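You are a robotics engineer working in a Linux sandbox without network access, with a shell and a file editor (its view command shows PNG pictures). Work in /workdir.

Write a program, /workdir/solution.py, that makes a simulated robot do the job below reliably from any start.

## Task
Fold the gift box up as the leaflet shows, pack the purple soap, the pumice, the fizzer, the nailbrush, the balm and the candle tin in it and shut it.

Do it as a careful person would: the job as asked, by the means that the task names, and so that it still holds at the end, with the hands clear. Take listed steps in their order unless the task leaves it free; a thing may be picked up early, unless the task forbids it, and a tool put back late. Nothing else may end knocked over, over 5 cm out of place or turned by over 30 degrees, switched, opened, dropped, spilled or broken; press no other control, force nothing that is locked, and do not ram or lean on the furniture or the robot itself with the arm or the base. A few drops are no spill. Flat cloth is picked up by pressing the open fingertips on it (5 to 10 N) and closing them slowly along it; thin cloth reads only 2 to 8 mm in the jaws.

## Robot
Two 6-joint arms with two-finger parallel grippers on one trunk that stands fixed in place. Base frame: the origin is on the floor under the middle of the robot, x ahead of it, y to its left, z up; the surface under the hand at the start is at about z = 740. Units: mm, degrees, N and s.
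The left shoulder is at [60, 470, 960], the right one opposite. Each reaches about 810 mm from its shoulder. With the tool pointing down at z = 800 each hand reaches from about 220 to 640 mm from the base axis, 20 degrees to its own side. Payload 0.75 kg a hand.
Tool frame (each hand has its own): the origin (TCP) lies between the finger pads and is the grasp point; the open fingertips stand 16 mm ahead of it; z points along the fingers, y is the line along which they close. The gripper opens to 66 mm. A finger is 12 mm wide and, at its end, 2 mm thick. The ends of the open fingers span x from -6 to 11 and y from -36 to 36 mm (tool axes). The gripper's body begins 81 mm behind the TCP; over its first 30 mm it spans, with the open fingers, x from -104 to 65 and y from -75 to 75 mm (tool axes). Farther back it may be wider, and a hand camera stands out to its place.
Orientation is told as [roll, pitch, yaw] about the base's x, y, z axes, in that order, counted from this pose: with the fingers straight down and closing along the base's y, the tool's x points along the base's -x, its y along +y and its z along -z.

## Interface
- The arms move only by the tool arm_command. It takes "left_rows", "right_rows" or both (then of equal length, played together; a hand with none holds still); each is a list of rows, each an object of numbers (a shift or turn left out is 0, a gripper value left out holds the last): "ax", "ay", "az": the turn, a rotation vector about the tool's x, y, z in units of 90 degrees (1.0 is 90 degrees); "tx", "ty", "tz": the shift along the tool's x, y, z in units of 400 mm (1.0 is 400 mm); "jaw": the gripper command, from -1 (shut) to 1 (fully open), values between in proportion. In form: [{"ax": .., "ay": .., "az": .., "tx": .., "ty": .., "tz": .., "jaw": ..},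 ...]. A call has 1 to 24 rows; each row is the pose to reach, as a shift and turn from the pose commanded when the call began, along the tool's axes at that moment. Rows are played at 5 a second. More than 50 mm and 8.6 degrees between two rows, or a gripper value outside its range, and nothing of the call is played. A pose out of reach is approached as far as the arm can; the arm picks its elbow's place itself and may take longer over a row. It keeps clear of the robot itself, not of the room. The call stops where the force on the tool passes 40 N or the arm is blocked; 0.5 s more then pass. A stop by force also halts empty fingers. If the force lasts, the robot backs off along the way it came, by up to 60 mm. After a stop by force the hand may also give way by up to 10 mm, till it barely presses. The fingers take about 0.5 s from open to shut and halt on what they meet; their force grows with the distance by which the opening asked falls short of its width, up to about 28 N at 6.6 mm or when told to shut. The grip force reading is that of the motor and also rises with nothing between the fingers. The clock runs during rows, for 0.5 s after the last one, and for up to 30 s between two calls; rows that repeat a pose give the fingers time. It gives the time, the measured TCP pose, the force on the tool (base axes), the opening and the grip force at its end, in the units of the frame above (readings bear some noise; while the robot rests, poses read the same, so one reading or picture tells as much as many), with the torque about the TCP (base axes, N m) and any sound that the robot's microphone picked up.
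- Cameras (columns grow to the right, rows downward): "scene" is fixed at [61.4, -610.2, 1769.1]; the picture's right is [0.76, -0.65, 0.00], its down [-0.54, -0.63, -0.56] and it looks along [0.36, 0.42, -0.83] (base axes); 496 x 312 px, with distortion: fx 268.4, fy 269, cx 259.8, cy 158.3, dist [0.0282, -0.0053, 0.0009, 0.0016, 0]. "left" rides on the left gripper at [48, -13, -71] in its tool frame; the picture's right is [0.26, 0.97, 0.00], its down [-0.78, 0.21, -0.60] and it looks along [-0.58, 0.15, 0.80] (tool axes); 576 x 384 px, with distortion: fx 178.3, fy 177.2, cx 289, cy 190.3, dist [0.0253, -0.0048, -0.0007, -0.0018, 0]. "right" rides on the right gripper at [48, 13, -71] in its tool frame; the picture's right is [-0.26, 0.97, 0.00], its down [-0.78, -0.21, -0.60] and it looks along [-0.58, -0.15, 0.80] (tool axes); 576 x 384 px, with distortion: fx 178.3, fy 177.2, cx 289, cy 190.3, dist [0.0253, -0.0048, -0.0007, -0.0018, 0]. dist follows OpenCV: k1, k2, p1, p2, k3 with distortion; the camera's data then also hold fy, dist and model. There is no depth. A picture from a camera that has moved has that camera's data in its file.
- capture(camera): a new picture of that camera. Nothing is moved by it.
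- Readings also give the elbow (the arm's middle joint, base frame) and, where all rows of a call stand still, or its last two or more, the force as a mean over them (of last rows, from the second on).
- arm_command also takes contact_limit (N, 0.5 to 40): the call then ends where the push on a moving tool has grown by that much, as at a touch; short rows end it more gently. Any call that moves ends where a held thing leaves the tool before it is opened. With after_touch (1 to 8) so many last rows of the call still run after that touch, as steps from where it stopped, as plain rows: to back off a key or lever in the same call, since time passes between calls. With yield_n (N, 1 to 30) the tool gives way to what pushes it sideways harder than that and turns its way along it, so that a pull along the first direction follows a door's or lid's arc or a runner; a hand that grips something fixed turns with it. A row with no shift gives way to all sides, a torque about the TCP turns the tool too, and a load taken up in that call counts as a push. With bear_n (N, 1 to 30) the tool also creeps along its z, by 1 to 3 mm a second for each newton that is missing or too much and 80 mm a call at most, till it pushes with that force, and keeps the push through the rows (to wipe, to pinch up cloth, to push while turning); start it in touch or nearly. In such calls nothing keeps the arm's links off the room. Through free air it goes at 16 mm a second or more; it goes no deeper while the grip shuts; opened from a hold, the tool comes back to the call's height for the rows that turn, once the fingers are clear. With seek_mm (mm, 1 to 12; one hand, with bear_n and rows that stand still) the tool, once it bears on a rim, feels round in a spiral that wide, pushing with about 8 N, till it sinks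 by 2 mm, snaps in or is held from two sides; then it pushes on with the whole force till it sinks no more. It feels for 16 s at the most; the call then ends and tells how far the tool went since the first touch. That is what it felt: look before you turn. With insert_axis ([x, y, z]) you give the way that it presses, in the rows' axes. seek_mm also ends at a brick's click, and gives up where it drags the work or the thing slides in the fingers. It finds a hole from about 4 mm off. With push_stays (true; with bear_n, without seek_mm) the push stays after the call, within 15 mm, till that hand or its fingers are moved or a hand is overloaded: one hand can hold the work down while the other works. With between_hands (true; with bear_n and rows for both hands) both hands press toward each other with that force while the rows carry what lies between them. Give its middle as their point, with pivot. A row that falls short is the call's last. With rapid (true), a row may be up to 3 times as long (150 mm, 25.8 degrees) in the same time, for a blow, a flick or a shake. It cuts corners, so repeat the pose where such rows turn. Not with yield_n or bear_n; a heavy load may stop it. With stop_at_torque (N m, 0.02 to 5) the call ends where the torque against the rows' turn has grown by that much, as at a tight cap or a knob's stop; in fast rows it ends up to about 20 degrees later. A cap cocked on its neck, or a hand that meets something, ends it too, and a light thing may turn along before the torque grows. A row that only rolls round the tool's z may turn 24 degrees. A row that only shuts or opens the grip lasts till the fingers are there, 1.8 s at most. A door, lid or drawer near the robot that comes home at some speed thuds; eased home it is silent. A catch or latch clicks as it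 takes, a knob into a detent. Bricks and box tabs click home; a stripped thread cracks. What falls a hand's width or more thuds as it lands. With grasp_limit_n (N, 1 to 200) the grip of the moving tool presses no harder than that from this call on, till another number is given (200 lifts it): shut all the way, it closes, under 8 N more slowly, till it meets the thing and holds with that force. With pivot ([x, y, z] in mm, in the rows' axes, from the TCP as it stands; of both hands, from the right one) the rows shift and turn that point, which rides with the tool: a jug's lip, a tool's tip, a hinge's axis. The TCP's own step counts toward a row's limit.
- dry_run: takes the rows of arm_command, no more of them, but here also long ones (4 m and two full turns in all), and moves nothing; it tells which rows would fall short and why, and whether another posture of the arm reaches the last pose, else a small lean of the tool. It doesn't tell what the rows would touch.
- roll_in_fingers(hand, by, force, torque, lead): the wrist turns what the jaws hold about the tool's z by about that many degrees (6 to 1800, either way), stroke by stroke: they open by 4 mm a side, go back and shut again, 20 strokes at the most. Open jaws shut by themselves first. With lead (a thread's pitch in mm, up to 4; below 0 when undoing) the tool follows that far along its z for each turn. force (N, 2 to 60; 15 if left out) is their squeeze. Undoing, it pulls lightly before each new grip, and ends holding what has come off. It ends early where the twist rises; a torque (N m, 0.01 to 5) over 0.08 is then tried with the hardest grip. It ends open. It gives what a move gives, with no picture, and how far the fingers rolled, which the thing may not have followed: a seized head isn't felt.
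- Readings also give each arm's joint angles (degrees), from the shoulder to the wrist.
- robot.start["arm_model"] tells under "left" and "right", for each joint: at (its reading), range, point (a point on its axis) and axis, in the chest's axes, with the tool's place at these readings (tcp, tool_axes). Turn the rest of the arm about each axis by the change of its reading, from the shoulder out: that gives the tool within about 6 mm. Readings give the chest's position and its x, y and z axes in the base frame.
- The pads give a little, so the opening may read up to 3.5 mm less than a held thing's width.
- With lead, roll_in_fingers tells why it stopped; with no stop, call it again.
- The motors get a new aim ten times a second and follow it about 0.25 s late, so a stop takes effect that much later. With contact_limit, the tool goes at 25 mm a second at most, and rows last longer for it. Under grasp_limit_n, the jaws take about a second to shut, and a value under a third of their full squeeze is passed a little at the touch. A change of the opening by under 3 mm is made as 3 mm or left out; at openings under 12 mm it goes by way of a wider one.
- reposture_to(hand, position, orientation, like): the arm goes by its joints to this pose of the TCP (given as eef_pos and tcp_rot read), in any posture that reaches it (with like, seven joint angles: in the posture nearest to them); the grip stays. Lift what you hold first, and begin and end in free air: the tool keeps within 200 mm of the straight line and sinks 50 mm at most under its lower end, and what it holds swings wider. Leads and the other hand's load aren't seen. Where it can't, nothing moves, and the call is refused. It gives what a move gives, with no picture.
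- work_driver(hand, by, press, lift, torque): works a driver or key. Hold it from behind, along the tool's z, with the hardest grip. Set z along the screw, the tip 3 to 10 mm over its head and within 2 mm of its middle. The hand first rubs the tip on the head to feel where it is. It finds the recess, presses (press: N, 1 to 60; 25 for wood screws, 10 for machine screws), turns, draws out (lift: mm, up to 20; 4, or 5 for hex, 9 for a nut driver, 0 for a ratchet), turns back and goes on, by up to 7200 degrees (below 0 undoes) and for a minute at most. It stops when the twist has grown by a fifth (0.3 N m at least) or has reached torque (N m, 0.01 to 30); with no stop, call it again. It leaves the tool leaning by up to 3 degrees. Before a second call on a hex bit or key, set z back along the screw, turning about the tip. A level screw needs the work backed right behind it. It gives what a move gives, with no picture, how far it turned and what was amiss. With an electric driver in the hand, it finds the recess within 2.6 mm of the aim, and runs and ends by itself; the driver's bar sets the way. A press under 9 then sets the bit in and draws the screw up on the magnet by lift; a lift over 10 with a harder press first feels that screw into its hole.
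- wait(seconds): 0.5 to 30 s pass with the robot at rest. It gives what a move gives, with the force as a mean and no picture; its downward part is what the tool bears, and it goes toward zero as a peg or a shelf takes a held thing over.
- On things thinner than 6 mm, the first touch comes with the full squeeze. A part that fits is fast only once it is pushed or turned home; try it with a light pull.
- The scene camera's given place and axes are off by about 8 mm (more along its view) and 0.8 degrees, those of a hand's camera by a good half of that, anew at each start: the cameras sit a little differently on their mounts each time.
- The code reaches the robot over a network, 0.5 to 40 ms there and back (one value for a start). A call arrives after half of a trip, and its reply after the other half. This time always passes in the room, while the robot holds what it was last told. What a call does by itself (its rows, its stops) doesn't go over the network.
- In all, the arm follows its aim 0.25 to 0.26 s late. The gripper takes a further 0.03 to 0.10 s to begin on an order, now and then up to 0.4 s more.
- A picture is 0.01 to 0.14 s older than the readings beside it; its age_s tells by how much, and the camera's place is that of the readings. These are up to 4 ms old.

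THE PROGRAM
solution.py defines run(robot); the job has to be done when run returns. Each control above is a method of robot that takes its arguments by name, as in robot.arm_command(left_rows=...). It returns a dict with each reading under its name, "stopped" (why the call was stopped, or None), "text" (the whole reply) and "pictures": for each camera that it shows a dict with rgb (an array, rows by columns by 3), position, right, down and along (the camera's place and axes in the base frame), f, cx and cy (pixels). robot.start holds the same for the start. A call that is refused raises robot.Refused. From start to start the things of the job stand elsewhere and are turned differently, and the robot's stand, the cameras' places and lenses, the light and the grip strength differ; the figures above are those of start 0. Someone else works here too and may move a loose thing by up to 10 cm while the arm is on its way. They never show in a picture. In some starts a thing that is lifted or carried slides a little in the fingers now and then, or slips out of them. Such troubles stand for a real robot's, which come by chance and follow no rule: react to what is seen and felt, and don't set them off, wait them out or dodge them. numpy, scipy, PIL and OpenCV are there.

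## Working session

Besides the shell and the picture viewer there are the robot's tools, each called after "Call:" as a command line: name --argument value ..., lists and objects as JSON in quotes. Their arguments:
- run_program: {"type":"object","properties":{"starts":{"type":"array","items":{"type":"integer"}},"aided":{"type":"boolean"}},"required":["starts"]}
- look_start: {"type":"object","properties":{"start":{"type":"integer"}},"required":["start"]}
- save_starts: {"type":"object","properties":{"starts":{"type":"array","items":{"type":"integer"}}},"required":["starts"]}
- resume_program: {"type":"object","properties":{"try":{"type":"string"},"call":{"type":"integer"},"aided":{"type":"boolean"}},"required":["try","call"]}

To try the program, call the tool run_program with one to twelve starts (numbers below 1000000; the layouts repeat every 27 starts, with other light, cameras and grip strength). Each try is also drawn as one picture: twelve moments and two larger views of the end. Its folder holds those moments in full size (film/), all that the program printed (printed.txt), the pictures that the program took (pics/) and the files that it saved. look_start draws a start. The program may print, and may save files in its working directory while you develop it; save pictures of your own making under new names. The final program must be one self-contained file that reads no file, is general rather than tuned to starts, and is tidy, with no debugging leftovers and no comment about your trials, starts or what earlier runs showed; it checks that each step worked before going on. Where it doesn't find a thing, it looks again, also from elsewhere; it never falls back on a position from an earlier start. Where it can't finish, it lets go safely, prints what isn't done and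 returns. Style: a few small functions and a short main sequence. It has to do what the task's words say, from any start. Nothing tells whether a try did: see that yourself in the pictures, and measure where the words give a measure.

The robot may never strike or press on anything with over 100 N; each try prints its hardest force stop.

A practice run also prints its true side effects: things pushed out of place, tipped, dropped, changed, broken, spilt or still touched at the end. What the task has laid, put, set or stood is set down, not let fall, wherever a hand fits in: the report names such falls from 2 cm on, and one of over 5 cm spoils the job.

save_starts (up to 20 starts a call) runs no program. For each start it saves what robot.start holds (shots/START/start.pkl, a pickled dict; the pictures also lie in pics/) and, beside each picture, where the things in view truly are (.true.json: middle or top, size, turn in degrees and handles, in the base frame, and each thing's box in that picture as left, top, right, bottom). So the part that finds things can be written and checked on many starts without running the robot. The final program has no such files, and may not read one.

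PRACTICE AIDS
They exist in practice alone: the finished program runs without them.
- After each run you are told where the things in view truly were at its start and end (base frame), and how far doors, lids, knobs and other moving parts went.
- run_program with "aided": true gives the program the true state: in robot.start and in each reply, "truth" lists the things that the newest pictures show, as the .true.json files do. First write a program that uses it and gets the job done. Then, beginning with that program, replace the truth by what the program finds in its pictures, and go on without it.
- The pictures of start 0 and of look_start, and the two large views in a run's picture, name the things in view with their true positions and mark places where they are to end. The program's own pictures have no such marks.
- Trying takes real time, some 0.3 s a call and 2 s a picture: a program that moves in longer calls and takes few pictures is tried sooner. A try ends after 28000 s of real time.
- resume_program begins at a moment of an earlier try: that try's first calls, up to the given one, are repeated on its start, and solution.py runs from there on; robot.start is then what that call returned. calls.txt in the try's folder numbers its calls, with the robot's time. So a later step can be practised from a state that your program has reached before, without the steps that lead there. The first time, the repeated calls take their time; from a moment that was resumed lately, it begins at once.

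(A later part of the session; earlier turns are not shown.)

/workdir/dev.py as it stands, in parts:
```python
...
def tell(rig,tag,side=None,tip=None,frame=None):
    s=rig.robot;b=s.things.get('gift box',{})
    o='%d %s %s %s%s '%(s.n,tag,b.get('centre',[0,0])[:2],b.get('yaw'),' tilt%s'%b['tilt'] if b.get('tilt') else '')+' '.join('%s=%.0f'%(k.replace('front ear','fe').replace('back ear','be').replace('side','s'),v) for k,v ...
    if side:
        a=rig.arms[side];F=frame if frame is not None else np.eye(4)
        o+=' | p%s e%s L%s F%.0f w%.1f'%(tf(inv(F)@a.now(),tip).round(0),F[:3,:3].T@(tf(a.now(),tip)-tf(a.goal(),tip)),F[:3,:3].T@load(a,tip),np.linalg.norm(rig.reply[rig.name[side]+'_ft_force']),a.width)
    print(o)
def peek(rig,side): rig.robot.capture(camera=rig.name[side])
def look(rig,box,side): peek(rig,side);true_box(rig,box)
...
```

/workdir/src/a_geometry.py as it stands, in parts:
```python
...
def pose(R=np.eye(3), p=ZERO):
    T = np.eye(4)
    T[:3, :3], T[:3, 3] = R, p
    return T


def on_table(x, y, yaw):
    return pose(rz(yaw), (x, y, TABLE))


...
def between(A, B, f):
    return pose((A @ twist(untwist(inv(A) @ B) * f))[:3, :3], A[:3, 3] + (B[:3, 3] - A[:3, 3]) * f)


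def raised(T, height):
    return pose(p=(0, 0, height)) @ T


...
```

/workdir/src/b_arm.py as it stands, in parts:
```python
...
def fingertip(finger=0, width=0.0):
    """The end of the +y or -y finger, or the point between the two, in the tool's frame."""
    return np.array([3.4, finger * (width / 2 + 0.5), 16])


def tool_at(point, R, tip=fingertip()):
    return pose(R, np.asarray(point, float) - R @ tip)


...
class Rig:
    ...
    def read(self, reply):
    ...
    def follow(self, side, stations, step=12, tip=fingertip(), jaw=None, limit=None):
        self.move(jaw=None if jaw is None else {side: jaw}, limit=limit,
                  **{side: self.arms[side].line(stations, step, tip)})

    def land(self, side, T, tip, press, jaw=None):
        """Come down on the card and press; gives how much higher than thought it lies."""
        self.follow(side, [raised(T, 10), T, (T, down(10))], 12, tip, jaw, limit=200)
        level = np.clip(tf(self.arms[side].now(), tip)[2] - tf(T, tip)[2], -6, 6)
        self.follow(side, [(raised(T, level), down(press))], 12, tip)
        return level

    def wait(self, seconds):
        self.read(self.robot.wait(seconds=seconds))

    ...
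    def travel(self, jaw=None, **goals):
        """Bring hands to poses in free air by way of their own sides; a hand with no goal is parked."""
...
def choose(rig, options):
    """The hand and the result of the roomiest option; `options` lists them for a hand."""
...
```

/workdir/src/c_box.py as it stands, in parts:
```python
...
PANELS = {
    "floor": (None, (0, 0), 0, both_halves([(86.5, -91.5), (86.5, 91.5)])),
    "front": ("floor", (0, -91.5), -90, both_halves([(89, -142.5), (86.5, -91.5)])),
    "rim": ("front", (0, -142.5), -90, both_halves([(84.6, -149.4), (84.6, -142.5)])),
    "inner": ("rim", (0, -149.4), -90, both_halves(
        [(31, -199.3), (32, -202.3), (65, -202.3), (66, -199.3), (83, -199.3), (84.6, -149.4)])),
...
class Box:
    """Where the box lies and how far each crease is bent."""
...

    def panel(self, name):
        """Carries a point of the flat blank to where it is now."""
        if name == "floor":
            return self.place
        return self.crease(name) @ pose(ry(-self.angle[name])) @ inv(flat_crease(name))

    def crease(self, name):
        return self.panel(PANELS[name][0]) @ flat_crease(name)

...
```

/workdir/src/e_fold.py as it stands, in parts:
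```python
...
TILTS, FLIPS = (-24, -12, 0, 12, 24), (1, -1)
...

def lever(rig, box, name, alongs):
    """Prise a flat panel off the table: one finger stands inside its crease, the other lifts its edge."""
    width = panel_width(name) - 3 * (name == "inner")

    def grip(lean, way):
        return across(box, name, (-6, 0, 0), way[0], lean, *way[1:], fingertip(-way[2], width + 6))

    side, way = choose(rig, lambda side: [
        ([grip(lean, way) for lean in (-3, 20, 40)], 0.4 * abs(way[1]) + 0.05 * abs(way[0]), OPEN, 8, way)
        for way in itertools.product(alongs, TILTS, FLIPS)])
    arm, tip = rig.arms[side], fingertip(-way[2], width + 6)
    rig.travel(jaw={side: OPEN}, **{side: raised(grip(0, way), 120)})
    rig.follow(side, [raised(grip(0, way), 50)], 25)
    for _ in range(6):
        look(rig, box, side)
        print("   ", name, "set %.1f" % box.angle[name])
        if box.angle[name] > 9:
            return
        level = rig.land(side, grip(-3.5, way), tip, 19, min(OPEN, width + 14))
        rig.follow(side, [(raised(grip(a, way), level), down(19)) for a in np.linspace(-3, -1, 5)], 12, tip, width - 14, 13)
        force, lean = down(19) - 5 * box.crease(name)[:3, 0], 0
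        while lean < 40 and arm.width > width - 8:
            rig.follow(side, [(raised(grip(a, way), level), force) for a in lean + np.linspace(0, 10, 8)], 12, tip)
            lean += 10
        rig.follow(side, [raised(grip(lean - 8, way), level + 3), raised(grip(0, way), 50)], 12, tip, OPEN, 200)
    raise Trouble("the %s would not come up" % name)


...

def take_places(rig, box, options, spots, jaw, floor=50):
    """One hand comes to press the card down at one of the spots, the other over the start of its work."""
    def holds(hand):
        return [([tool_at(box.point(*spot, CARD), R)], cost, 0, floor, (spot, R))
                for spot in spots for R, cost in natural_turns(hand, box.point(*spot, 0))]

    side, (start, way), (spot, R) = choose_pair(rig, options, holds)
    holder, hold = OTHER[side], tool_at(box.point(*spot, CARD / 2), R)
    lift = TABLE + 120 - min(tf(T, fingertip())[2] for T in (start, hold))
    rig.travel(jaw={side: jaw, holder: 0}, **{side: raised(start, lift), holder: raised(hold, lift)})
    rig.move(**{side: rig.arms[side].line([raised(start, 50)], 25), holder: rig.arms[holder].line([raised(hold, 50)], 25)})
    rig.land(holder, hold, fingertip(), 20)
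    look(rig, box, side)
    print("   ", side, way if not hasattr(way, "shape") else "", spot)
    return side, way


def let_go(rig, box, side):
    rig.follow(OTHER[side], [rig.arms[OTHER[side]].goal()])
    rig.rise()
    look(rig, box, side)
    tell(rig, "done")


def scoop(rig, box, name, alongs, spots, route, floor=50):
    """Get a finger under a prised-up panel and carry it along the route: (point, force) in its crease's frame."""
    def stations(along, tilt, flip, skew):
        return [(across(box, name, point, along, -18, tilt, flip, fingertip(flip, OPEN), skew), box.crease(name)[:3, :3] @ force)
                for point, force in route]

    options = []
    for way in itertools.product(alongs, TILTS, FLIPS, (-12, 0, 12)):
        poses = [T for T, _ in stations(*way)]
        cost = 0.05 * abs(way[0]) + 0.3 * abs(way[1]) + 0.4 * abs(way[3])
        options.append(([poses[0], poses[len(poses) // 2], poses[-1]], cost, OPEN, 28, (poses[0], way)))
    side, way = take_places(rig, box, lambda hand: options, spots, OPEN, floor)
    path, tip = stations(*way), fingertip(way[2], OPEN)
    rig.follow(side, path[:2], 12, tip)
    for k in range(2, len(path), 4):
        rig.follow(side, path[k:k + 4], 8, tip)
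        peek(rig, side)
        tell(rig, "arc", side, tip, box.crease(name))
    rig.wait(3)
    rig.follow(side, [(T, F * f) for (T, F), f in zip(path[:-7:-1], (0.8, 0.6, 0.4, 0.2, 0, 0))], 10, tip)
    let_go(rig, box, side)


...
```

Call:
resume_program --try "043_start0" --call 169 --aided true

```text
start 0: the program ran to its end; ended at 425 s after 86 calls; force stops 0; side effects: none; picture: runs/044_start0/film.png
truly, at the start (base frame, mm): gift box middle [390.0, 13.0, 741.0], turned 12.0 degrees; purple soap middle [550.0, 255.0, 750.0], turned 81.0 degrees; gift box inside top [389.0, 14.0, 743.0], turned 12.0 degrees; pumice middle [572.0, 496.0, 750.0], turned 145.0 degrees; fizzer middle [681.0, -171.0, 749.0], turned 29.0 degrees; nailbrush middle [674.0, -369.0, 751.0], turned 100.0 degrees; balm middle [423.0, 543.0, 749.0], turned 128.0 degrees; candle tin middle [529.0, -372.0, 749.0], turned -107.0 degrees; gift box left back ear middle [256.0, 104.0, 741.0], turned to 0.0 degrees (shut 90.0, open 0.0); gift box back wall middle [365.0, 127.0, 741.0], turned to -0.0 degrees (shut 90.0, open 0.0); gift box left lid wing middle [242.0, 219.0, 741.0], turned to 0.0 degrees (shut 90.0, open 0.0); gift box left side middle [280.0, -11.0, 741.0], turned to 0.0 degrees (shut 90.0, open 0.0); gift box lid middle [342.0, 237.0, 741.0], turned to 0.0 degrees (shut 90.0, open 0.0); gift box right back ear middle [475.0, 150.0, 741.0], turned to 0.0 degrees (shut 90.0, open 0.0); gift box right lid wing middle [441.0, 261.0, 741.0], turned to 0.0 degrees (shut 90.0, open 0.0); gift box lid flap middle [320.0, 342.0, 741.0], turned to 0.0 degrees (shut 90.0, open 0.0)
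truly, at the end (base frame, mm): gift box middle [391.0, 16.0, 741.0], turned 16.0 degrees; purple soap middle [550.0, 255.0, 750.0], turned 81.0 degrees; gift box inside top [390.0, 17.0, 743.0], turned 16.0 degrees; pumice middle [572.0, 496.0, 750.0], turned 145.0 degrees; fizzer middle [681.0, -171.0, 749.0], turned 29.0 degrees; nailbrush middle [674.0, -369.0, 751.0], turned 100.0 degrees; candle tin middle [529.0, -372.0, 749.0], turned -107.0 degrees; gift box left back ear middle [301.0, 87.0, 775.0], turned to 80.9 degrees (shut 90.0, open 0.0); gift box left front ear middle [350.0, -87.0, 775.0], turned to 89.5 degrees (shut 90.0, open 0.0); gift box inner wall middle [433.0, -135.0, 766.0], turned to 72.8 degrees (shut 90.0, open 0.0); gift box front wall middle [422.0, -97.0, 742.0], turned to 0.3 degrees (shut 90.0, open 0.0); gift box right front ear middle [511.0, -73.0, 766.0], turned to -0.8 degrees (shut 90.0, open 0.0); gift box back wall middle [359.0, 129.0, 742.0], turned to 0.0 degrees (shut 90.0, open 0.0); gift box wall top middle [430.0, -125.0, 742.0], turned to 1.1 degrees (shut 90.0, open 0.0); gift box right side middle [479.0, 40.0, 767.0], turned to 78.4 degrees (shut 90.0, open 0.0); gift box left side middle [300.0, -9.0, 766.0], turned to 71.8 degrees (shut 90.0, open 0.0)
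truly, parts that move: gift box left back ear turns from 90 (shut) to 0 (open) degrees: 0 at the start, -4.3 to 142.2 on the way, 80.9 at the end; gift box back wall turns from 90 (shut) to 0 (open) degrees: -0 at the start, -0.1 to 1.4 on the way, 0 at the end; gift box left lid wing turns from 90 (shut) to 0 (open) degrees: 0 at the start, 0 to 1.3 on the way, 1.1 at the end; gift box left side turns from 90 (shut) to 0 (open) degrees: 0 at the start, 0 to 137.4 on the way, 71.8 at the end; gift box lid turns from 90 (shut) to 0 (open) degrees: 0 at the start, -0.2 to 0.2 on the way, -0 at the end; gift box right back ear turns from 90 (shut) to 0 (open) degrees: 0 at the start, -4.9 to 5.6 on the way, 1.1 at the end; gift box right lid wing turns from 90 (shut) to 0 (open) degrees: 0 at the start, 0 to 26.6 on the way, 26.4 at the end; gift box lid flap turns from 90 (shut) to 0 (open) degrees: 0 at the start, 0 to 17.5 on the way, 17.5 at the end
=-1 s-=82 be-=-1 | p[23. -1.  2.] e[ 1.2 -0.9 -0.1] L[ -1.6   3.3 -10.7] F20 w43.5
181 rise [386.0, 12.0] 15.0 inner=38 rim=6 fe-=-1 s+=78 fe+=-1 s-=82 be-=-1 | p[26. -2. 20.] e[-1.  -1.5  0.8] L[-1.7  4.5 -8.7] F2 w17.0
183 rise [386.0, 11.0] 15.0 inner=50 rim=11 fe-=-1 s+=78 fe+=-1 s-=82 be-=-1 | p[19. -3. 29.] e[ 3.4 -2.7 -3.3] L[-2.4  4.1 -5.6] F3 w9.5
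185 rise [386.0, 11.0] 15.0 inner=76 rim=11 fe-=-1 s+=78 fe+=-1 s-=82 be-=-1 | p[ 2. -3. 32.] e[ 3.8 -2.9 -4.3] L[-2.2  3.2 -4.2] F9 w2.4
188 leant [386.0, 9.0] 14.0 inner=128 rim=11 fe-=-1 s+=78 fe+=-1 front=2 s-=82 be-=-1 | p[-25.  -4.  23.] e[-0.5 -3.5 -2.8] L[-1.1  2.8 -1.9] F8 w2.0
192 done [388.0, 13.0] 15.0 inner=73 rim=1 fe-=-1 s+=78 fe+=-1 front=1 s-=82 be-=-1
== MARK innerup call 192 t=302
    . right gap inf room 30 25
    right  (0, 120)
201 ear [388.0, 13.0] 15.0 tilt1 inner=73 rim=1 back=1 be+=-1 s+=103 fe+=14 front=-2 be-=-1 | p[32. 23. 22.] e[0.3 1.3 0.7] L[-2.6 -1.4 -2. ] F13 w0.0
203 ear [388.0, 13.0] 15.0 inner=73 rim=1 be+=-1 s+=78 fe+=-1 be-=-1 | p[-25.  22.  31.] e[-0.9 -0.1  1.9] L[-2.7 -1.2 -5.1] F10 w0.0
208 done [388.0, 13.0] 15.0 inner=73 rim=1 be+=-1 s+=78 fe+=-1 be-=-1
== MARK front ear+ call 208 t=331
    . right gap inf room 30 25
    right  (0, 120)
216 ear [388.0, 13.0] 15.0 tilt1 inner=73 rim=1 fe-=31 back=1 be+=-1 s-=94 be-=-1 | p[ 33. -23.  19.] e[ 1.2 -0.6 -2.2] L[-4.3  4.2  4.8] F9 w0.0
218 ear [390.0, 15.0] 15.0 inner=73 rim=1 fe-=92 be+=-1 s-=92 be-=-1 | p[  5. -17.  38.] e[28.9  4.5  8.3] L[-18.5  10.4   9.7] F25 w0.0
223 done [390.0, 15.0] 15.0 inner=73 rim=1 fe-=90 be+=-1 s-=77 be-=-1
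== MARK front ear- call 223 t=357
    . left gap 29 room 30 24
    left  (0, -60)
232 ear [390.0, 15.0] 15.0 inner=73 rim=1 fe-=90 be+=6 fe+=-1 s-=77 | p[ 27. -32.  22.] e[-3.9 -9.7  0.7] L[-3.3  8.4 -2.6] F7 w0.0
234 ear [390.0, 15.0] 15.0 inner=73 rim=1 fe-=90 be+=1 s+=78 fe+=-1 s-=77 | p[-25. -31.  26.] e[-0.6 -8.8 -3.1] L[-2.9  6.  -2.9] F10 w0.0
239 done [391.0, 15.0] 15.0 inner=73 rim=1 fe-=90 be+=1 s+=78 fe+=-1 s-=77
== MARK back ear+ call 239 t=391
    . left gap 29 room 30 24
    left  (0, -60)
248 ear [391.0, 16.0] 15.0 inner=73 rim=1 fe-=90 s+=78 fe+=-1 s-=92 be-=35 | p[30. 26. 24.] e[-1.7  3.6  2.6] L[-3.4 -4.9  0.1] F8 w0.0
250 ear [391.0, 16.0] 15.0 inner=73 rim=1 fe-=90 s+=78 fe+=-1 s-=73 be-=142 | p[-27.  27.  29.] e[-2.6  5.4 -0.7] L[-3.2 -5.2 -1.2] F8 w0.0
255 done [391.0, 16.0] 16.0 inner=73 rim=1 fe-=90 s+=78 fe+=-1 s-=72 be-=81
== MARK back ear- call 255 t=425
```

```bash
cd /workdir; python3 - <<'E'
s=open('src/c_box.py').read()
s=s.replace('''    def panel(self, name):''','''    def altered(self, angles=(), place=None):
        other = Box(self.place if place is None else place)
        other.angle = {**self.angle, **dict(angles)}
        return other

    def panel(self, name):''')
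open('src/c_box.py','w').write(s)
s=open('src/e_fold.py').read()
s=s[:s.index('def scoop(')]
s=s.replace('''def lever(''','''def pinching(box, name, radius, along, tilt, flip, lead=0):
    """The pose of a hand that holds a panel by its faces; untilted, the fingers point at the crease."""
    F = box.crease(name) @ pose(ry(-box.angle[name]))
    R = F[:3, :3] @ ry(-lead) @ np.array([[0, 0, -1], [-1, 0, 0], [0, 1, 0]]) @ ry(tilt) @ rz(90 - 90 * flip)
    return tool_at(tf(F, (radius, along, 0)), R)


def lever(''')
s+='''def carry(rig, box, name, target):
    """Move the box along the table by one of its standing walls."""
    def grips(way):
        return [pinching(box.altered(place=between(box.place, target, f)), name, 30, *way) for f in np.linspace(0, 1, 5)]

    side, way = choose(rig, lambda side: [(grips(way)[::2], 0.4 * abs(way[1]) + 0.1 * abs(way[0]), 40, 60, way)
                                          for way in itertools.product((-45, 0, 45), (-36, *TILTS, 36), FLIPS)])
    rig.travel(jaw={side: 40}, **{side: raised(grips(way)[0], 90)})
    rig.follow(side, [raised(grips(way)[0], 45)], 25)
    look(rig, box, side)
    path = grips(way)
    rig.follow(side, path[:1])
    rig.follow(side, path[:1], jaw=0, limit=200)
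    rig.follow(side, [raised(T, 2) for T in path] + path[-1:])
    rig.follow(side, path[-1:], jaw=30)
    rig.follow(side, [raised(path[-1], 50)])
    box.place = target
    look(rig, box, side)
    tell(rig, "carried")


def fold_ear(rig, box, name, spots, end=152):
    """Pinch an ear from above and twist it round while the other hand keeps the blank from turning."""
    wall, up = PANELS[name][0], np.sign(box.crease(name)[2, 1])

    def grip(angle, flip, stand=87):
        return pinching(box.altered({name: angle, wall: stand}), name, 44, 6 * up, UPTILT * up, flip, 3 * (angle > box.angle[name]))

    def options(hand):
        paths = {flip: [grip(a, flip) for a in np.linspace(box.angle[name], end, 6)] for flip in FLIPS}
        return [(poses, 0, 10, 60, (poses[0], flip)) for flip, poses in paths.items()
                if abs(np.diff([ik(hand, T)[5] for T in poses])).max() < 90]

    side, flip = take_places(rig, box, options, spots, 36, 60, 12)
    start = box.angle[name]
    rig.follow(side, [grip(start, flip, box.angle[wall])])
    rig.follow(side, [grip(start, flip, box.angle[wall])], jaw=0)
    for angles in np.split(np.linspace(start, end, 12), 2):
        rig.follow(side, [grip(a, flip) for a in angles])
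        peek(rig, side)
        tell(rig, "ear", side, fingertip(), box.crease(name))
    rig.wait(4)
    rig.follow(side, [grip(a, flip) for a in np.linspace(end, 88, 6)])
    rig.follow(side, [grip(88, flip)], jaw=24)
    let_go(rig, box, side)
UPTILT = 90
'''
s=s.replace("def take_places(rig, box, options, spots, jaw, floor=50):","def take_places(rig, box, options, spots, jaw, floor=50, press=20):").replace("rig.land(holder, hold, fingertip(), 20)","rig.land(holder, hold, fingertip(), press)")
open('src/e_fold.py','w').write(s)
E
cat > t3.py <<'E'
exec(open('/workdir/dev.py').read())
b=Box(on_table(360,0,0));b.angle.update({'side+':90,'side-':90})
for n in ('front ear+','back ear+','front ear-','back ear-'):
    up=np.sign(b.crease(n)[2,1]);T=pinching(b,n,44,6*up,90*up,1);print(n,T[:3,2],tf(T,fingertip()))
T=pinching(b,'side+',30,0,0,1);print(T[:3,:3],np.linalg.det(T[:3,:3]))
E
python3 t3.py
```

```text
front ear+ [-0.  0. -1.] [ 446.5 -132.3  774. ]
back ear+ [-0.  0. -1.] [446.5 132.3 774. ]
front ear- [ 0.  0. -1.] [ 273.5 -132.3  774. ]
back ear- [ 0.  0. -1.] [273.5 132.3 774. ]
[[ 0. -1. -0.]
 [-1.  0.  0.]
 [ 0.  0. -1.]] 1.0
```

```bash
cd /workdir; ls; ls runs | tail -5; wc -l src/*.py dev.py; cat src/a_geometry.py src/b_arm.py
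```

```text
__pycache__
cal1.py
cal2.py
dev.py
dev0.py
ex.py
fake.py
feas.py
flatfit.py
geo.py
id1.py
id2.py
kin.py
lay.py
lib_dev.py
mot.py
old
pics
post.py
post2.py
post3.py
runs
shape1.py
shape2.py
shots
solution.py
src
start0
stiff.py
stiff2.py
t1.py
t2.py
t3.py
tr.py
v
vw.py
040_start0
041_start0
042_start0
043_start0
044_start0
   80 src/a_geometry.py
  328 src/b_arm.py
   68 src/c_box.py
  165 src/e_fold.py
   73 dev.py
  714 total
import itertools

import cv2
import numpy as np
from scipy.ndimage import map_coordinates
from scipy.optimize import least_squares
from scipy.spatial import cKDTree
from scipy.spatial.transform import Rotation

# ---------------------------------------------------------------- geometry

TABLE = 740.0
DOWN = np.diag([-1.0, 1.0, -1.0])
ZERO = np.zeros(3)


def rx(a):
    c, s = np.cos(np.radians(a)), np.sin(np.radians(a))
    return np.array([[1, 0, 0], [0, c, -s], [0, s, c]])


def ry(a):
    c, s = np.cos(np.radians(a)), np.sin(np.radians(a))
    return np.array([[c, 0, s], [0, 1, 0], [-s, 0, c]])


def rz(a):
    c, s = np.cos(np.radians(a)), np.sin(np.radians(a))
    return np.array([[c, -s, 0], [s, c, 0], [0, 0, 1]])


def pose(R=np.eye(3), p=ZERO):
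    T = np.eye(4)
    T[:3, :3], T[:3, 3] = R, p
    return T


def on_table(x, y, yaw):
    return pose(rz(yaw), (x, y, TABLE))


def inv(T):
    return pose(T[:3, :3].T, -T[:3, :3].T @ T[:3, 3])


def tf(T, points):
    return np.asarray(points, float) @ T[:3, :3].T + T[:3, 3]


def twist(x):
    return pose(Rotation.from_rotvec(x[3:6], degrees=True).as_matrix(), x[:3])


def untwist(T):
    return np.r_[T[:3, 3], Rotation.from_matrix(T[:3, :3]).as_rotvec(degrees=True)]


def between(A, B, f):
    return pose((A @ twist(untwist(inv(A) @ B) * f))[:3, :3], A[:3, 3] + (B[:3, 3] - A[:3, 3]) * f)


def raised(T, height):
    return pose(p=(0, 0, height)) @ T


def heading(v):
    return np.degrees(np.arctan2(v[1], v[0]))


def wrapped(angle, period=360):
    return (angle + period / 2) % period - period / 2


def unit(v):
    return v / (np.linalg.norm(v, axis=-1, keepdims=True) + 1e-9)



def down(force):
    return np.array([0, 0, -float(force)])

# ---------------------------------------------------------------- the arms

SIGN = {"left": -1, "right": 1}
OTHER = {"left": "right", "right": "left"}
UPPER_ARM, FOREARM, HAND = np.array([59.55, 0, 300]), 300.0, 199.75
LOW, HIGH = np.array([-173, -102, 22, -173, -103, -173]), np.array([173, 69, 176, 173, 124, 173])
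STIFFNESS = np.array([1.1, 4.2, 4.3, 1.0, 3.5, 0.6])        # N m a degree
SAG = np.array([0, 0.14, 0.11, 0.3, 0.3, 0])                # degrees a N m of weight
PLAY = np.array([0.1, 0.05, 0.2, 0.18, 0.22, 0.12])         # degrees lost to friction
PLAY_LOADED = np.array([0, 0.09, 0.06, 0, 0, 0])            # more of it for each N m
PARKED = np.array([12, -14, 108])                           # shoulder and elbow, out of the way
OPEN = 66.0


def shoulder(side):
    return np.array([60, -470.0 * SIGN[side], 960])


def chain(side, q):
    """The tool's pose, and a point on each joint's axis with that axis."""
    s, root = SIGN[side], shoulder(side)
    R1 = rz(s * q[0])
    elbow = root + R1 @ ry(q[1]) @ UPPER_ARM
    R3 = R1 @ ry(q[1] + q[2])
    wrist = elbow + R3[:, 2] * FOREARM
    R4 = R3 @ rz(s * q[3])
    R6 = R4 @ ry(q[4]) @ rz(s * q[5])
    axes = [[0, 0, s], R1[:, 1], R1[:, 1], s * R3[:, 2], R4[:, 1], s * R6[:, 2]]
    return pose(R6, wrist + R6[:, 2] * HAND), np.array([root, root, elbow, wrist, wrist, wrist]), np.array(axes)


def fk(side, q):
    return chain(side, q)[0]


def ik(side, T):
    """Joint angles with the elbow up; an arm that is too short comes out stretched."""
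    s, w = SIGN[side], T[:3, 3] - T[:3, 2] * HAND - shoulder(side)
    upper, kink = np.linalg.norm(UPPER_ARM), heading(UPPER_ARM[[2, 0]])
    d = min(np.linalg.norm(w), upper + FOREARM - 1e-6)
    rise = np.degrees(np.arccos((upper ** 2 + d ** 2 - FOREARM ** 2) / (2 * upper * d)))
    q1 = heading([w[2], np.hypot(w[0], w[1])]) - rise - kink
    q2 = 180 + kink - np.degrees(np.arccos((upper ** 2 + FOREARM ** 2 - d ** 2) / (2 * upper * FOREARM)))
    M = (rz(heading(w)) @ ry(q1 + q2)).T @ T[:3, :3]
    q4 = np.degrees(np.arccos(np.clip(M[2, 2], -1, 1)))
    return np.array([s * heading(w), q1, q2, s * heading(M[:2, 2]), q4, s * heading([-M[2, 0], M[2, 1]])])


def gravity(side, q):
    """The torque of the arm's own weight in each joint."""
    T, points, axes = chain(side, q)
    masses = [(2, 0.8, (points[1] + 2 * points[2]) / 3), (3, 0.75, (points[2] + points[3]) / 2),
              (6, 1.0, points[3] + 95 * T[:3, 2] - 15 * T[:3, 0])]
    torque = np.zeros(6)
    for n, mass, centre in masses:
        d = centre - points[:n]
        torque[:n] += mass * 9.81e-3 * (axes[:n, 1] * d[:, 0] - axes[:n, 0] * d[:, 1])
    return torque


def fingertip(finger=0, width=0.0):
    """The end of the +y or -y finger, or the point between the two, in the tool's frame."""
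    return np.array([3.4, finger * (width / 2 + 0.5), 16])


def tool_at(point, R, tip=fingertip()):
    return pose(R, np.asarray(point, float) - R @ tip)


def solid(*corners):
    grids = [np.linspace(a, b, int((b - a) / 14) + 2) for a, b in zip(corners[::2], corners[1::2])]
    return np.array(list(itertools.product(*grids)))


GRIPPER_BODY = np.concatenate([solid(-22, 22, -75, 75, -94, -74), solid(-33, 33, -75, 75, -99, -94),
                               solid(-113, -38, -23, 23, -128, -100), solid(22, 64, -25, 25, -92, -66),
                               solid(-32, 32, -30, 30, -225, -130)[::2]])
FINGER = np.concatenate([solid(-2, 8, 0, 2, 14, 16), solid(-14, 18, 3, 13, -12, -11), solid(-26, 27, 6, 25, -60, -38)])


def hand_points(width):
    finger = FINGER + [0, width / 2, 0]
    return np.concatenate([GRIPPER_BODY, finger, finger * [1, -1, 1]])


class Trouble(Exception):
    """A step could not be carried through."""


class Arm:
    """One soft arm: what it reads, what it was told, and how that differs from where it is."""

    def __init__(self, side):
        self.side = side
        self.offset = np.zeros(6)
        self.flex = np.array([0, 0, 0.3, -0.3, -0.2, 0])
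        self.way = np.zeros(6)
        self.jaw = OPEN

    def rebase(self):
        """Take the measured pose as the commanded one, as the robot does at a stop."""
        self.told, self.aim, self.bias = self.measured, self.q, np.zeros(6)

    def true_pose(self, q):
        return fk(self.side, q + self.offset + self.flex * gravity(self.side, q))

    def now(self):
        return self.true_pose(self.q)

    def goal(self):
        return self.true_pose(self.aim)

    def joints_for(self, T):
        q = ik(self.side, T)
        return q - self.offset - self.flex * gravity(self.side, q)

    def solve(self, T):
        q = self.joints_for(T)
        if (q < LOW).any() or (q > HIGH).any():
            raise Trouble("out of the %s arm's reach" % self.side)
        return q

    def compliance(self, q, tip):
        """How far each joint gives for a force that the tip exerts."""
        T, points, axes = chain(self.side, q)
        return np.cross(axes, (tf(T, tip) - points) / 1e3) / STIFFNESS[:, None]

    def line(self, stations, step=12, tip=fingertip()):
        """Rows (joint angles and their lead) along straight lines through poses or (pose, force) pairs."""
        A, lead, rows = self.goal(), self.bias, []
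        for station in stations:
            B, force = station if isinstance(station, tuple) else (station, ZERO)
            new_lead = self.compliance(self.solve(B), tip) @ force
            d = untwist(inv(A) @ B)
            n = int(max(np.linalg.norm(d[:3]) / step, np.linalg.norm(d[3:]) / 4, abs(new_lead - lead).max() / 1.2)) + 1
            rows += [np.r_[self.solve(between(A, B, k / n)), lead + (new_lead - lead) * k / n] for k in range(1, n + 1)]
            A, lead = B, new_lead
        return rows

    def swing(self, postures):
        """Rows that lead by the joints through these postures."""
        rows = []
        for a, b in zip([self.aim] + postures, postures):
            qs = np.linspace(a, b, 40)
            poses = [fk(self.side, q) for q in qs]
            steps = np.array([untwist(inv(A) @ B) for A, B in zip(poses, poses[1:])])
            pace = np.maximum(np.linalg.norm(steps[:, :3], axis=1) / 42, np.linalg.norm(steps[:, 3:], axis=1) / 7.4)
            time = np.r_[0, np.cumsum(pace + 1e-9)]
            for t in np.linspace(0, time[-1], int(time[-1] + 0.99) + 1)[1:]:
                rows.append(np.r_[a + (b - a) * np.interp(t, time, np.linspace(0, 1, 40)), np.zeros(6)])
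        return rows

    def command(self):
        weight = gravity(self.side, self.aim)
        return fk(self.side, self.aim + self.bias - SAG * weight + self.way * (PLAY + PLAY_LOADED * abs(weight)))

    def commands(self, rows):
        """The poses to order so that the arm, sagging and sticking as it does, follows the rows."""
        poses, pace = [], 0
        for row in rows:
            change = np.where(abs(row[:6] - self.aim) > 0.01, row[:6] - self.aim, row[6:] - self.bias)
            way = np.where(abs(change) > 0.01, np.sign(change), self.way)
            turning = (way != self.way)[1:3]
            poses += poses[-1:] * 2 * int((turning & (pace > 0.3)).any())
            self.way, pace = way, abs(change[1:3])
            if turning.any():
                poses.append(self.command())
            self.aim, self.bias = row[:6], row[6:]
            poses.append(self.command())
        return poses or [self.told]


class Rig:
    """The two arms and the cameras; with `mirrored` the whole room is seen with left and right swapped."""

    def __init__(self, robot, mirrored=False):
        self.robot = robot
        self.mirror = np.diag([1.0, -1.0 if mirrored else 1.0, 1.0, 1.0])
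        self.name = dict(OTHER if mirrored else zip(SIGN, SIGN), scene="scene")
        self.arms = {side: Arm(side) for side in SIGN}
        self.read(robot.start)
        for arm in self.arms.values():
            arm.rebase()

    def read(self, reply):
        for side, arm in self.arms.items():
            name = self.name[side]
            R = Rotation.from_euler("xyz", reply[name + "_tcp_rot"], degrees=True).as_matrix() @ DOWN
            arm.measured = self.mirror @ pose(R, reply[name + "_eef_pos"]) @ self.mirror
            q = np.delete(reply[name + "_joint angles"], 2)
            arm.q = q + np.clip(ik(side, arm.measured) - q, -0.2, 0.2)
            arm.width, arm.squeeze = reply[name + "_width"], reply[name + "_finger_force"]
        self.reply = reply

    def anchor(self):
        """Rows count from the commanded pose, which no reading tells: so name it outright, in free air."""
        for side, arm in self.arms.items():
            arm.told = arm.command()
            T = self.mirror @ arm.told @ self.mirror
            turn = Rotation.from_matrix(T[:3, :3] @ DOWN).as_euler("xyz", degrees=True)
            self.read(self.robot.reposture_to(hand=self.name[side], position=T[:3, 3].tolist(), orientation=turn.tolist(),
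                                              like=np.insert(arm.aim, 2, 0).tolist()))

    def move(self, jaw=None, limit=None, **paths):
        """Play the rows of one arm or of both together; a list of jaw widths is spread over the rows."""
        orders = {side: self.arms[side].commands(rows) for side, rows in paths.items()}
        count = max(map(len, orders.values()))
        for first in range(0, count, 24):
            call = {"grasp_limit_n": limit} if limit else {}
            for side, poses in orders.items():
                arm, rows = self.arms[side], []
                widths = np.atleast_1d((jaw or {}).get(side, arm.jaw))
                for k in range(first, min(first + 24, count)):
                    T = poses[min(k, len(poses) - 1)]
                    step = untwist(self.mirror @ inv(arm.told) @ T @ self.mirror) / np.repeat([400, 90], 3)
                    arm.jaw = float(np.interp(k + 1, np.linspace(0, count, len(widths)), widths))
                    rows.append(dict(zip(("tx", "ty", "tz", "ax", "ay", "az"), step.tolist()), jaw=arm.jaw / 33 - 1))
                arm.told, call[self.name[side] + "_rows"] = T, rows
            self.read(self.robot.arm_command(**call))
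            if self.reply["stopped"] or "short" in self.reply["text"]:
                for side in paths:
                    self.arms[side].rebase()
                raise Trouble(self.reply["stopped"] or "a move fell short")

    def follow(self, side, stations, step=12, tip=fingertip(), jaw=None, limit=None):
        self.move(jaw=None if jaw is None else {side: jaw}, limit=limit,
                  **{side: self.arms[side].line(stations, step, tip)})

    def land(self, side, T, tip, press, jaw=None):
        """Come down on the card and press; gives how much higher than thought it lies."""
        self.follow(side, [raised(T, 10), T, (T, down(10))], 12, tip, jaw, limit=200)
        level = np.clip(tf(self.arms[side].now(), tip)[2] - tf(T, tip)[2], -6, 6)
        self.follow(side, [(raised(T, level), down(press))], 12, tip)
        return level

    def wait(self, seconds):
        self.read(self.robot.wait(seconds=seconds))

    def rise(self, *sides, height=120, jaw=None):
        """Lift the fingertips straight up to that height over the table."""
        paths = {}
        for side in sides or SIGN:
            arm = self.arms[side]
            T = arm.goal()
            lift = TABLE + height - tf(T, fingertip())[2]
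            lifts = [h for h in np.linspace(0, lift, 6) if (arm.joints_for(raised(T, h)) > LOW + 1).all()
                     and (arm.joints_for(raised(T, h)) < HIGH - 1).all()]
            if lift > 5 and lifts:
                paths[side] = arm.line([raised(T, min(10, max(lifts))), raised(T, max(lifts))], 30)
        if paths:
            self.move(jaw=jaw, **paths)

    def travel(self, jaw=None, **goals):
        """Bring hands to poses in free air by way of their own sides; a hand with no goal is parked."""
        self.rise()
        postures = {side: self.arms[side].solve(T) for side, T in goals.items()}
        out, back = {}, {}
        for side, arm in self.arms.items():
            wrist = postures.get(side, arm.aim)[3:]
            out[side] = arm.swing([np.r_[PARKED, arm.aim[3:]], np.r_[PARKED, wrist]])
        if any(out.values()):
            self.move(jaw=jaw, **out)
            jaw = None
        if postures:
            self.move(jaw=jaw, **{side: self.arms[side].swing([q]) for side, q in postures.items()})


# ---------------------------------------------------------------- choosing postures


def natural_turns(side, point, tilts=(0, 10, 20, 28)):
    """Ways to point the fingers at a spot from above, each with what it costs."""
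    az = heading(np.asarray(point) - shoulder(side))
    return [(rz(az + swing) @ ry(-tilt) @ DOWN @ rz(roll), 0.2 * tilt) for tilt in tilts
            for swing in ((-30, 0, 30, 60 * SIGN[side]) if tilt else (0,)) for roll in range(-165, 180, 30)]


def straddling(az, lean=0, tilt=0, flip=1):
    """Fingers down and closing along that heading; the hand leans that way, and the `flip` finger is behind."""
    return rz(az + 90) @ rx(lean) @ ry(-tilt) @ DOWN @ rz(0 if flip > 0 else 180)


def slack(arm, T, floor):
    """About how many mm are left to the joints' ends, the robot's own body and things on the table."""
    q, body = arm.joints_for(T), tf(T, GRIPPER_BODY)
    stretch = np.linalg.norm(T[:3, 3] - T[:3, 2] * HAND - shoulder(arm.side))
    return min(603 - stretch, 3 * (HIGH - q).min(), 3 * (q - LOW)[[3, 5]].min(), 2 * (q[4] - 10),
               np.maximum(body[:, 0] - 178, body[:, 2] - 835).min(), body[:, 2].min() - TABLE - floor)


def ranked(rig, side, options):
    """The options (poses, cost, jaw width, floor, result) that the hand can take, the roomiest first."""
    rated = [(min(30, *(slack(rig.arms[side], T, floor) for T in poses)), cost, poses, width, result)
             for poses, cost, width, floor, result in options]
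    return sorted((r for r in rated if r[0] > 0), key=lambda r: r[1] - r[0])[:60]


def choose(rig, options):
    """The hand and the result of the roomiest option; `options` lists them for a hand."""
    best = [(r[0] - r[1], side, r[4]) for side in SIGN for r in ranked(rig, side, options(side))[:1]]
    if not best:
        raise Trouble("no hand gets there")
    note("score", [(round(b[0]), b[1]) for b in best])
    return max(best, key=lambda b: b[0])[1:]


def choose_pair(rig, work, hold):
    """The working hand and the results of one option for each hand that keep well apart."""
    best = (-np.inf, -1)
    for side in SIGN:
        lists = [[(room, cost, np.concatenate([tf(T, hand_points(width)) for T in poses]), result)
                  for room, cost, poses, width, result in ranked(rig, hand, options(hand))]
                 for hand, options in ((side, work), (OTHER[side], hold))]
        for start in lists[0][:12:3] if lists[1] else []:
            picks = [start, None]
            for k in (1, 0, 1):
                room, cost, points, _ = picks[1 - k]
                tree = cKDTree(points)
                gaps = [tree.query(r[2], distance_upper_bound=42)[0].min() - 12 for r in lists[k]]
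                scores = [min(gap, room, r[0]) + 0.3 * (min(gap, 30) + room + r[0]) - cost - r[1] - 99 * (gap < 0)
                          for gap, r in zip(gaps, lists[k])]
                picks[k] = lists[k][int(np.argmax(scores))]
            best = max(best, (max(scores), gaps[int(np.argmax(scores))], side, picks), key=lambda b: b[0])
    if best[1] < 0:
        raise Trouble("the two hands find no room")
    note("%s gap %.0f room %.0f %.0f" % (best[2], best[1], best[3][0][0], best[3][1][0]))
    return best[2], best[3][0][3], best[3][1][3]
```

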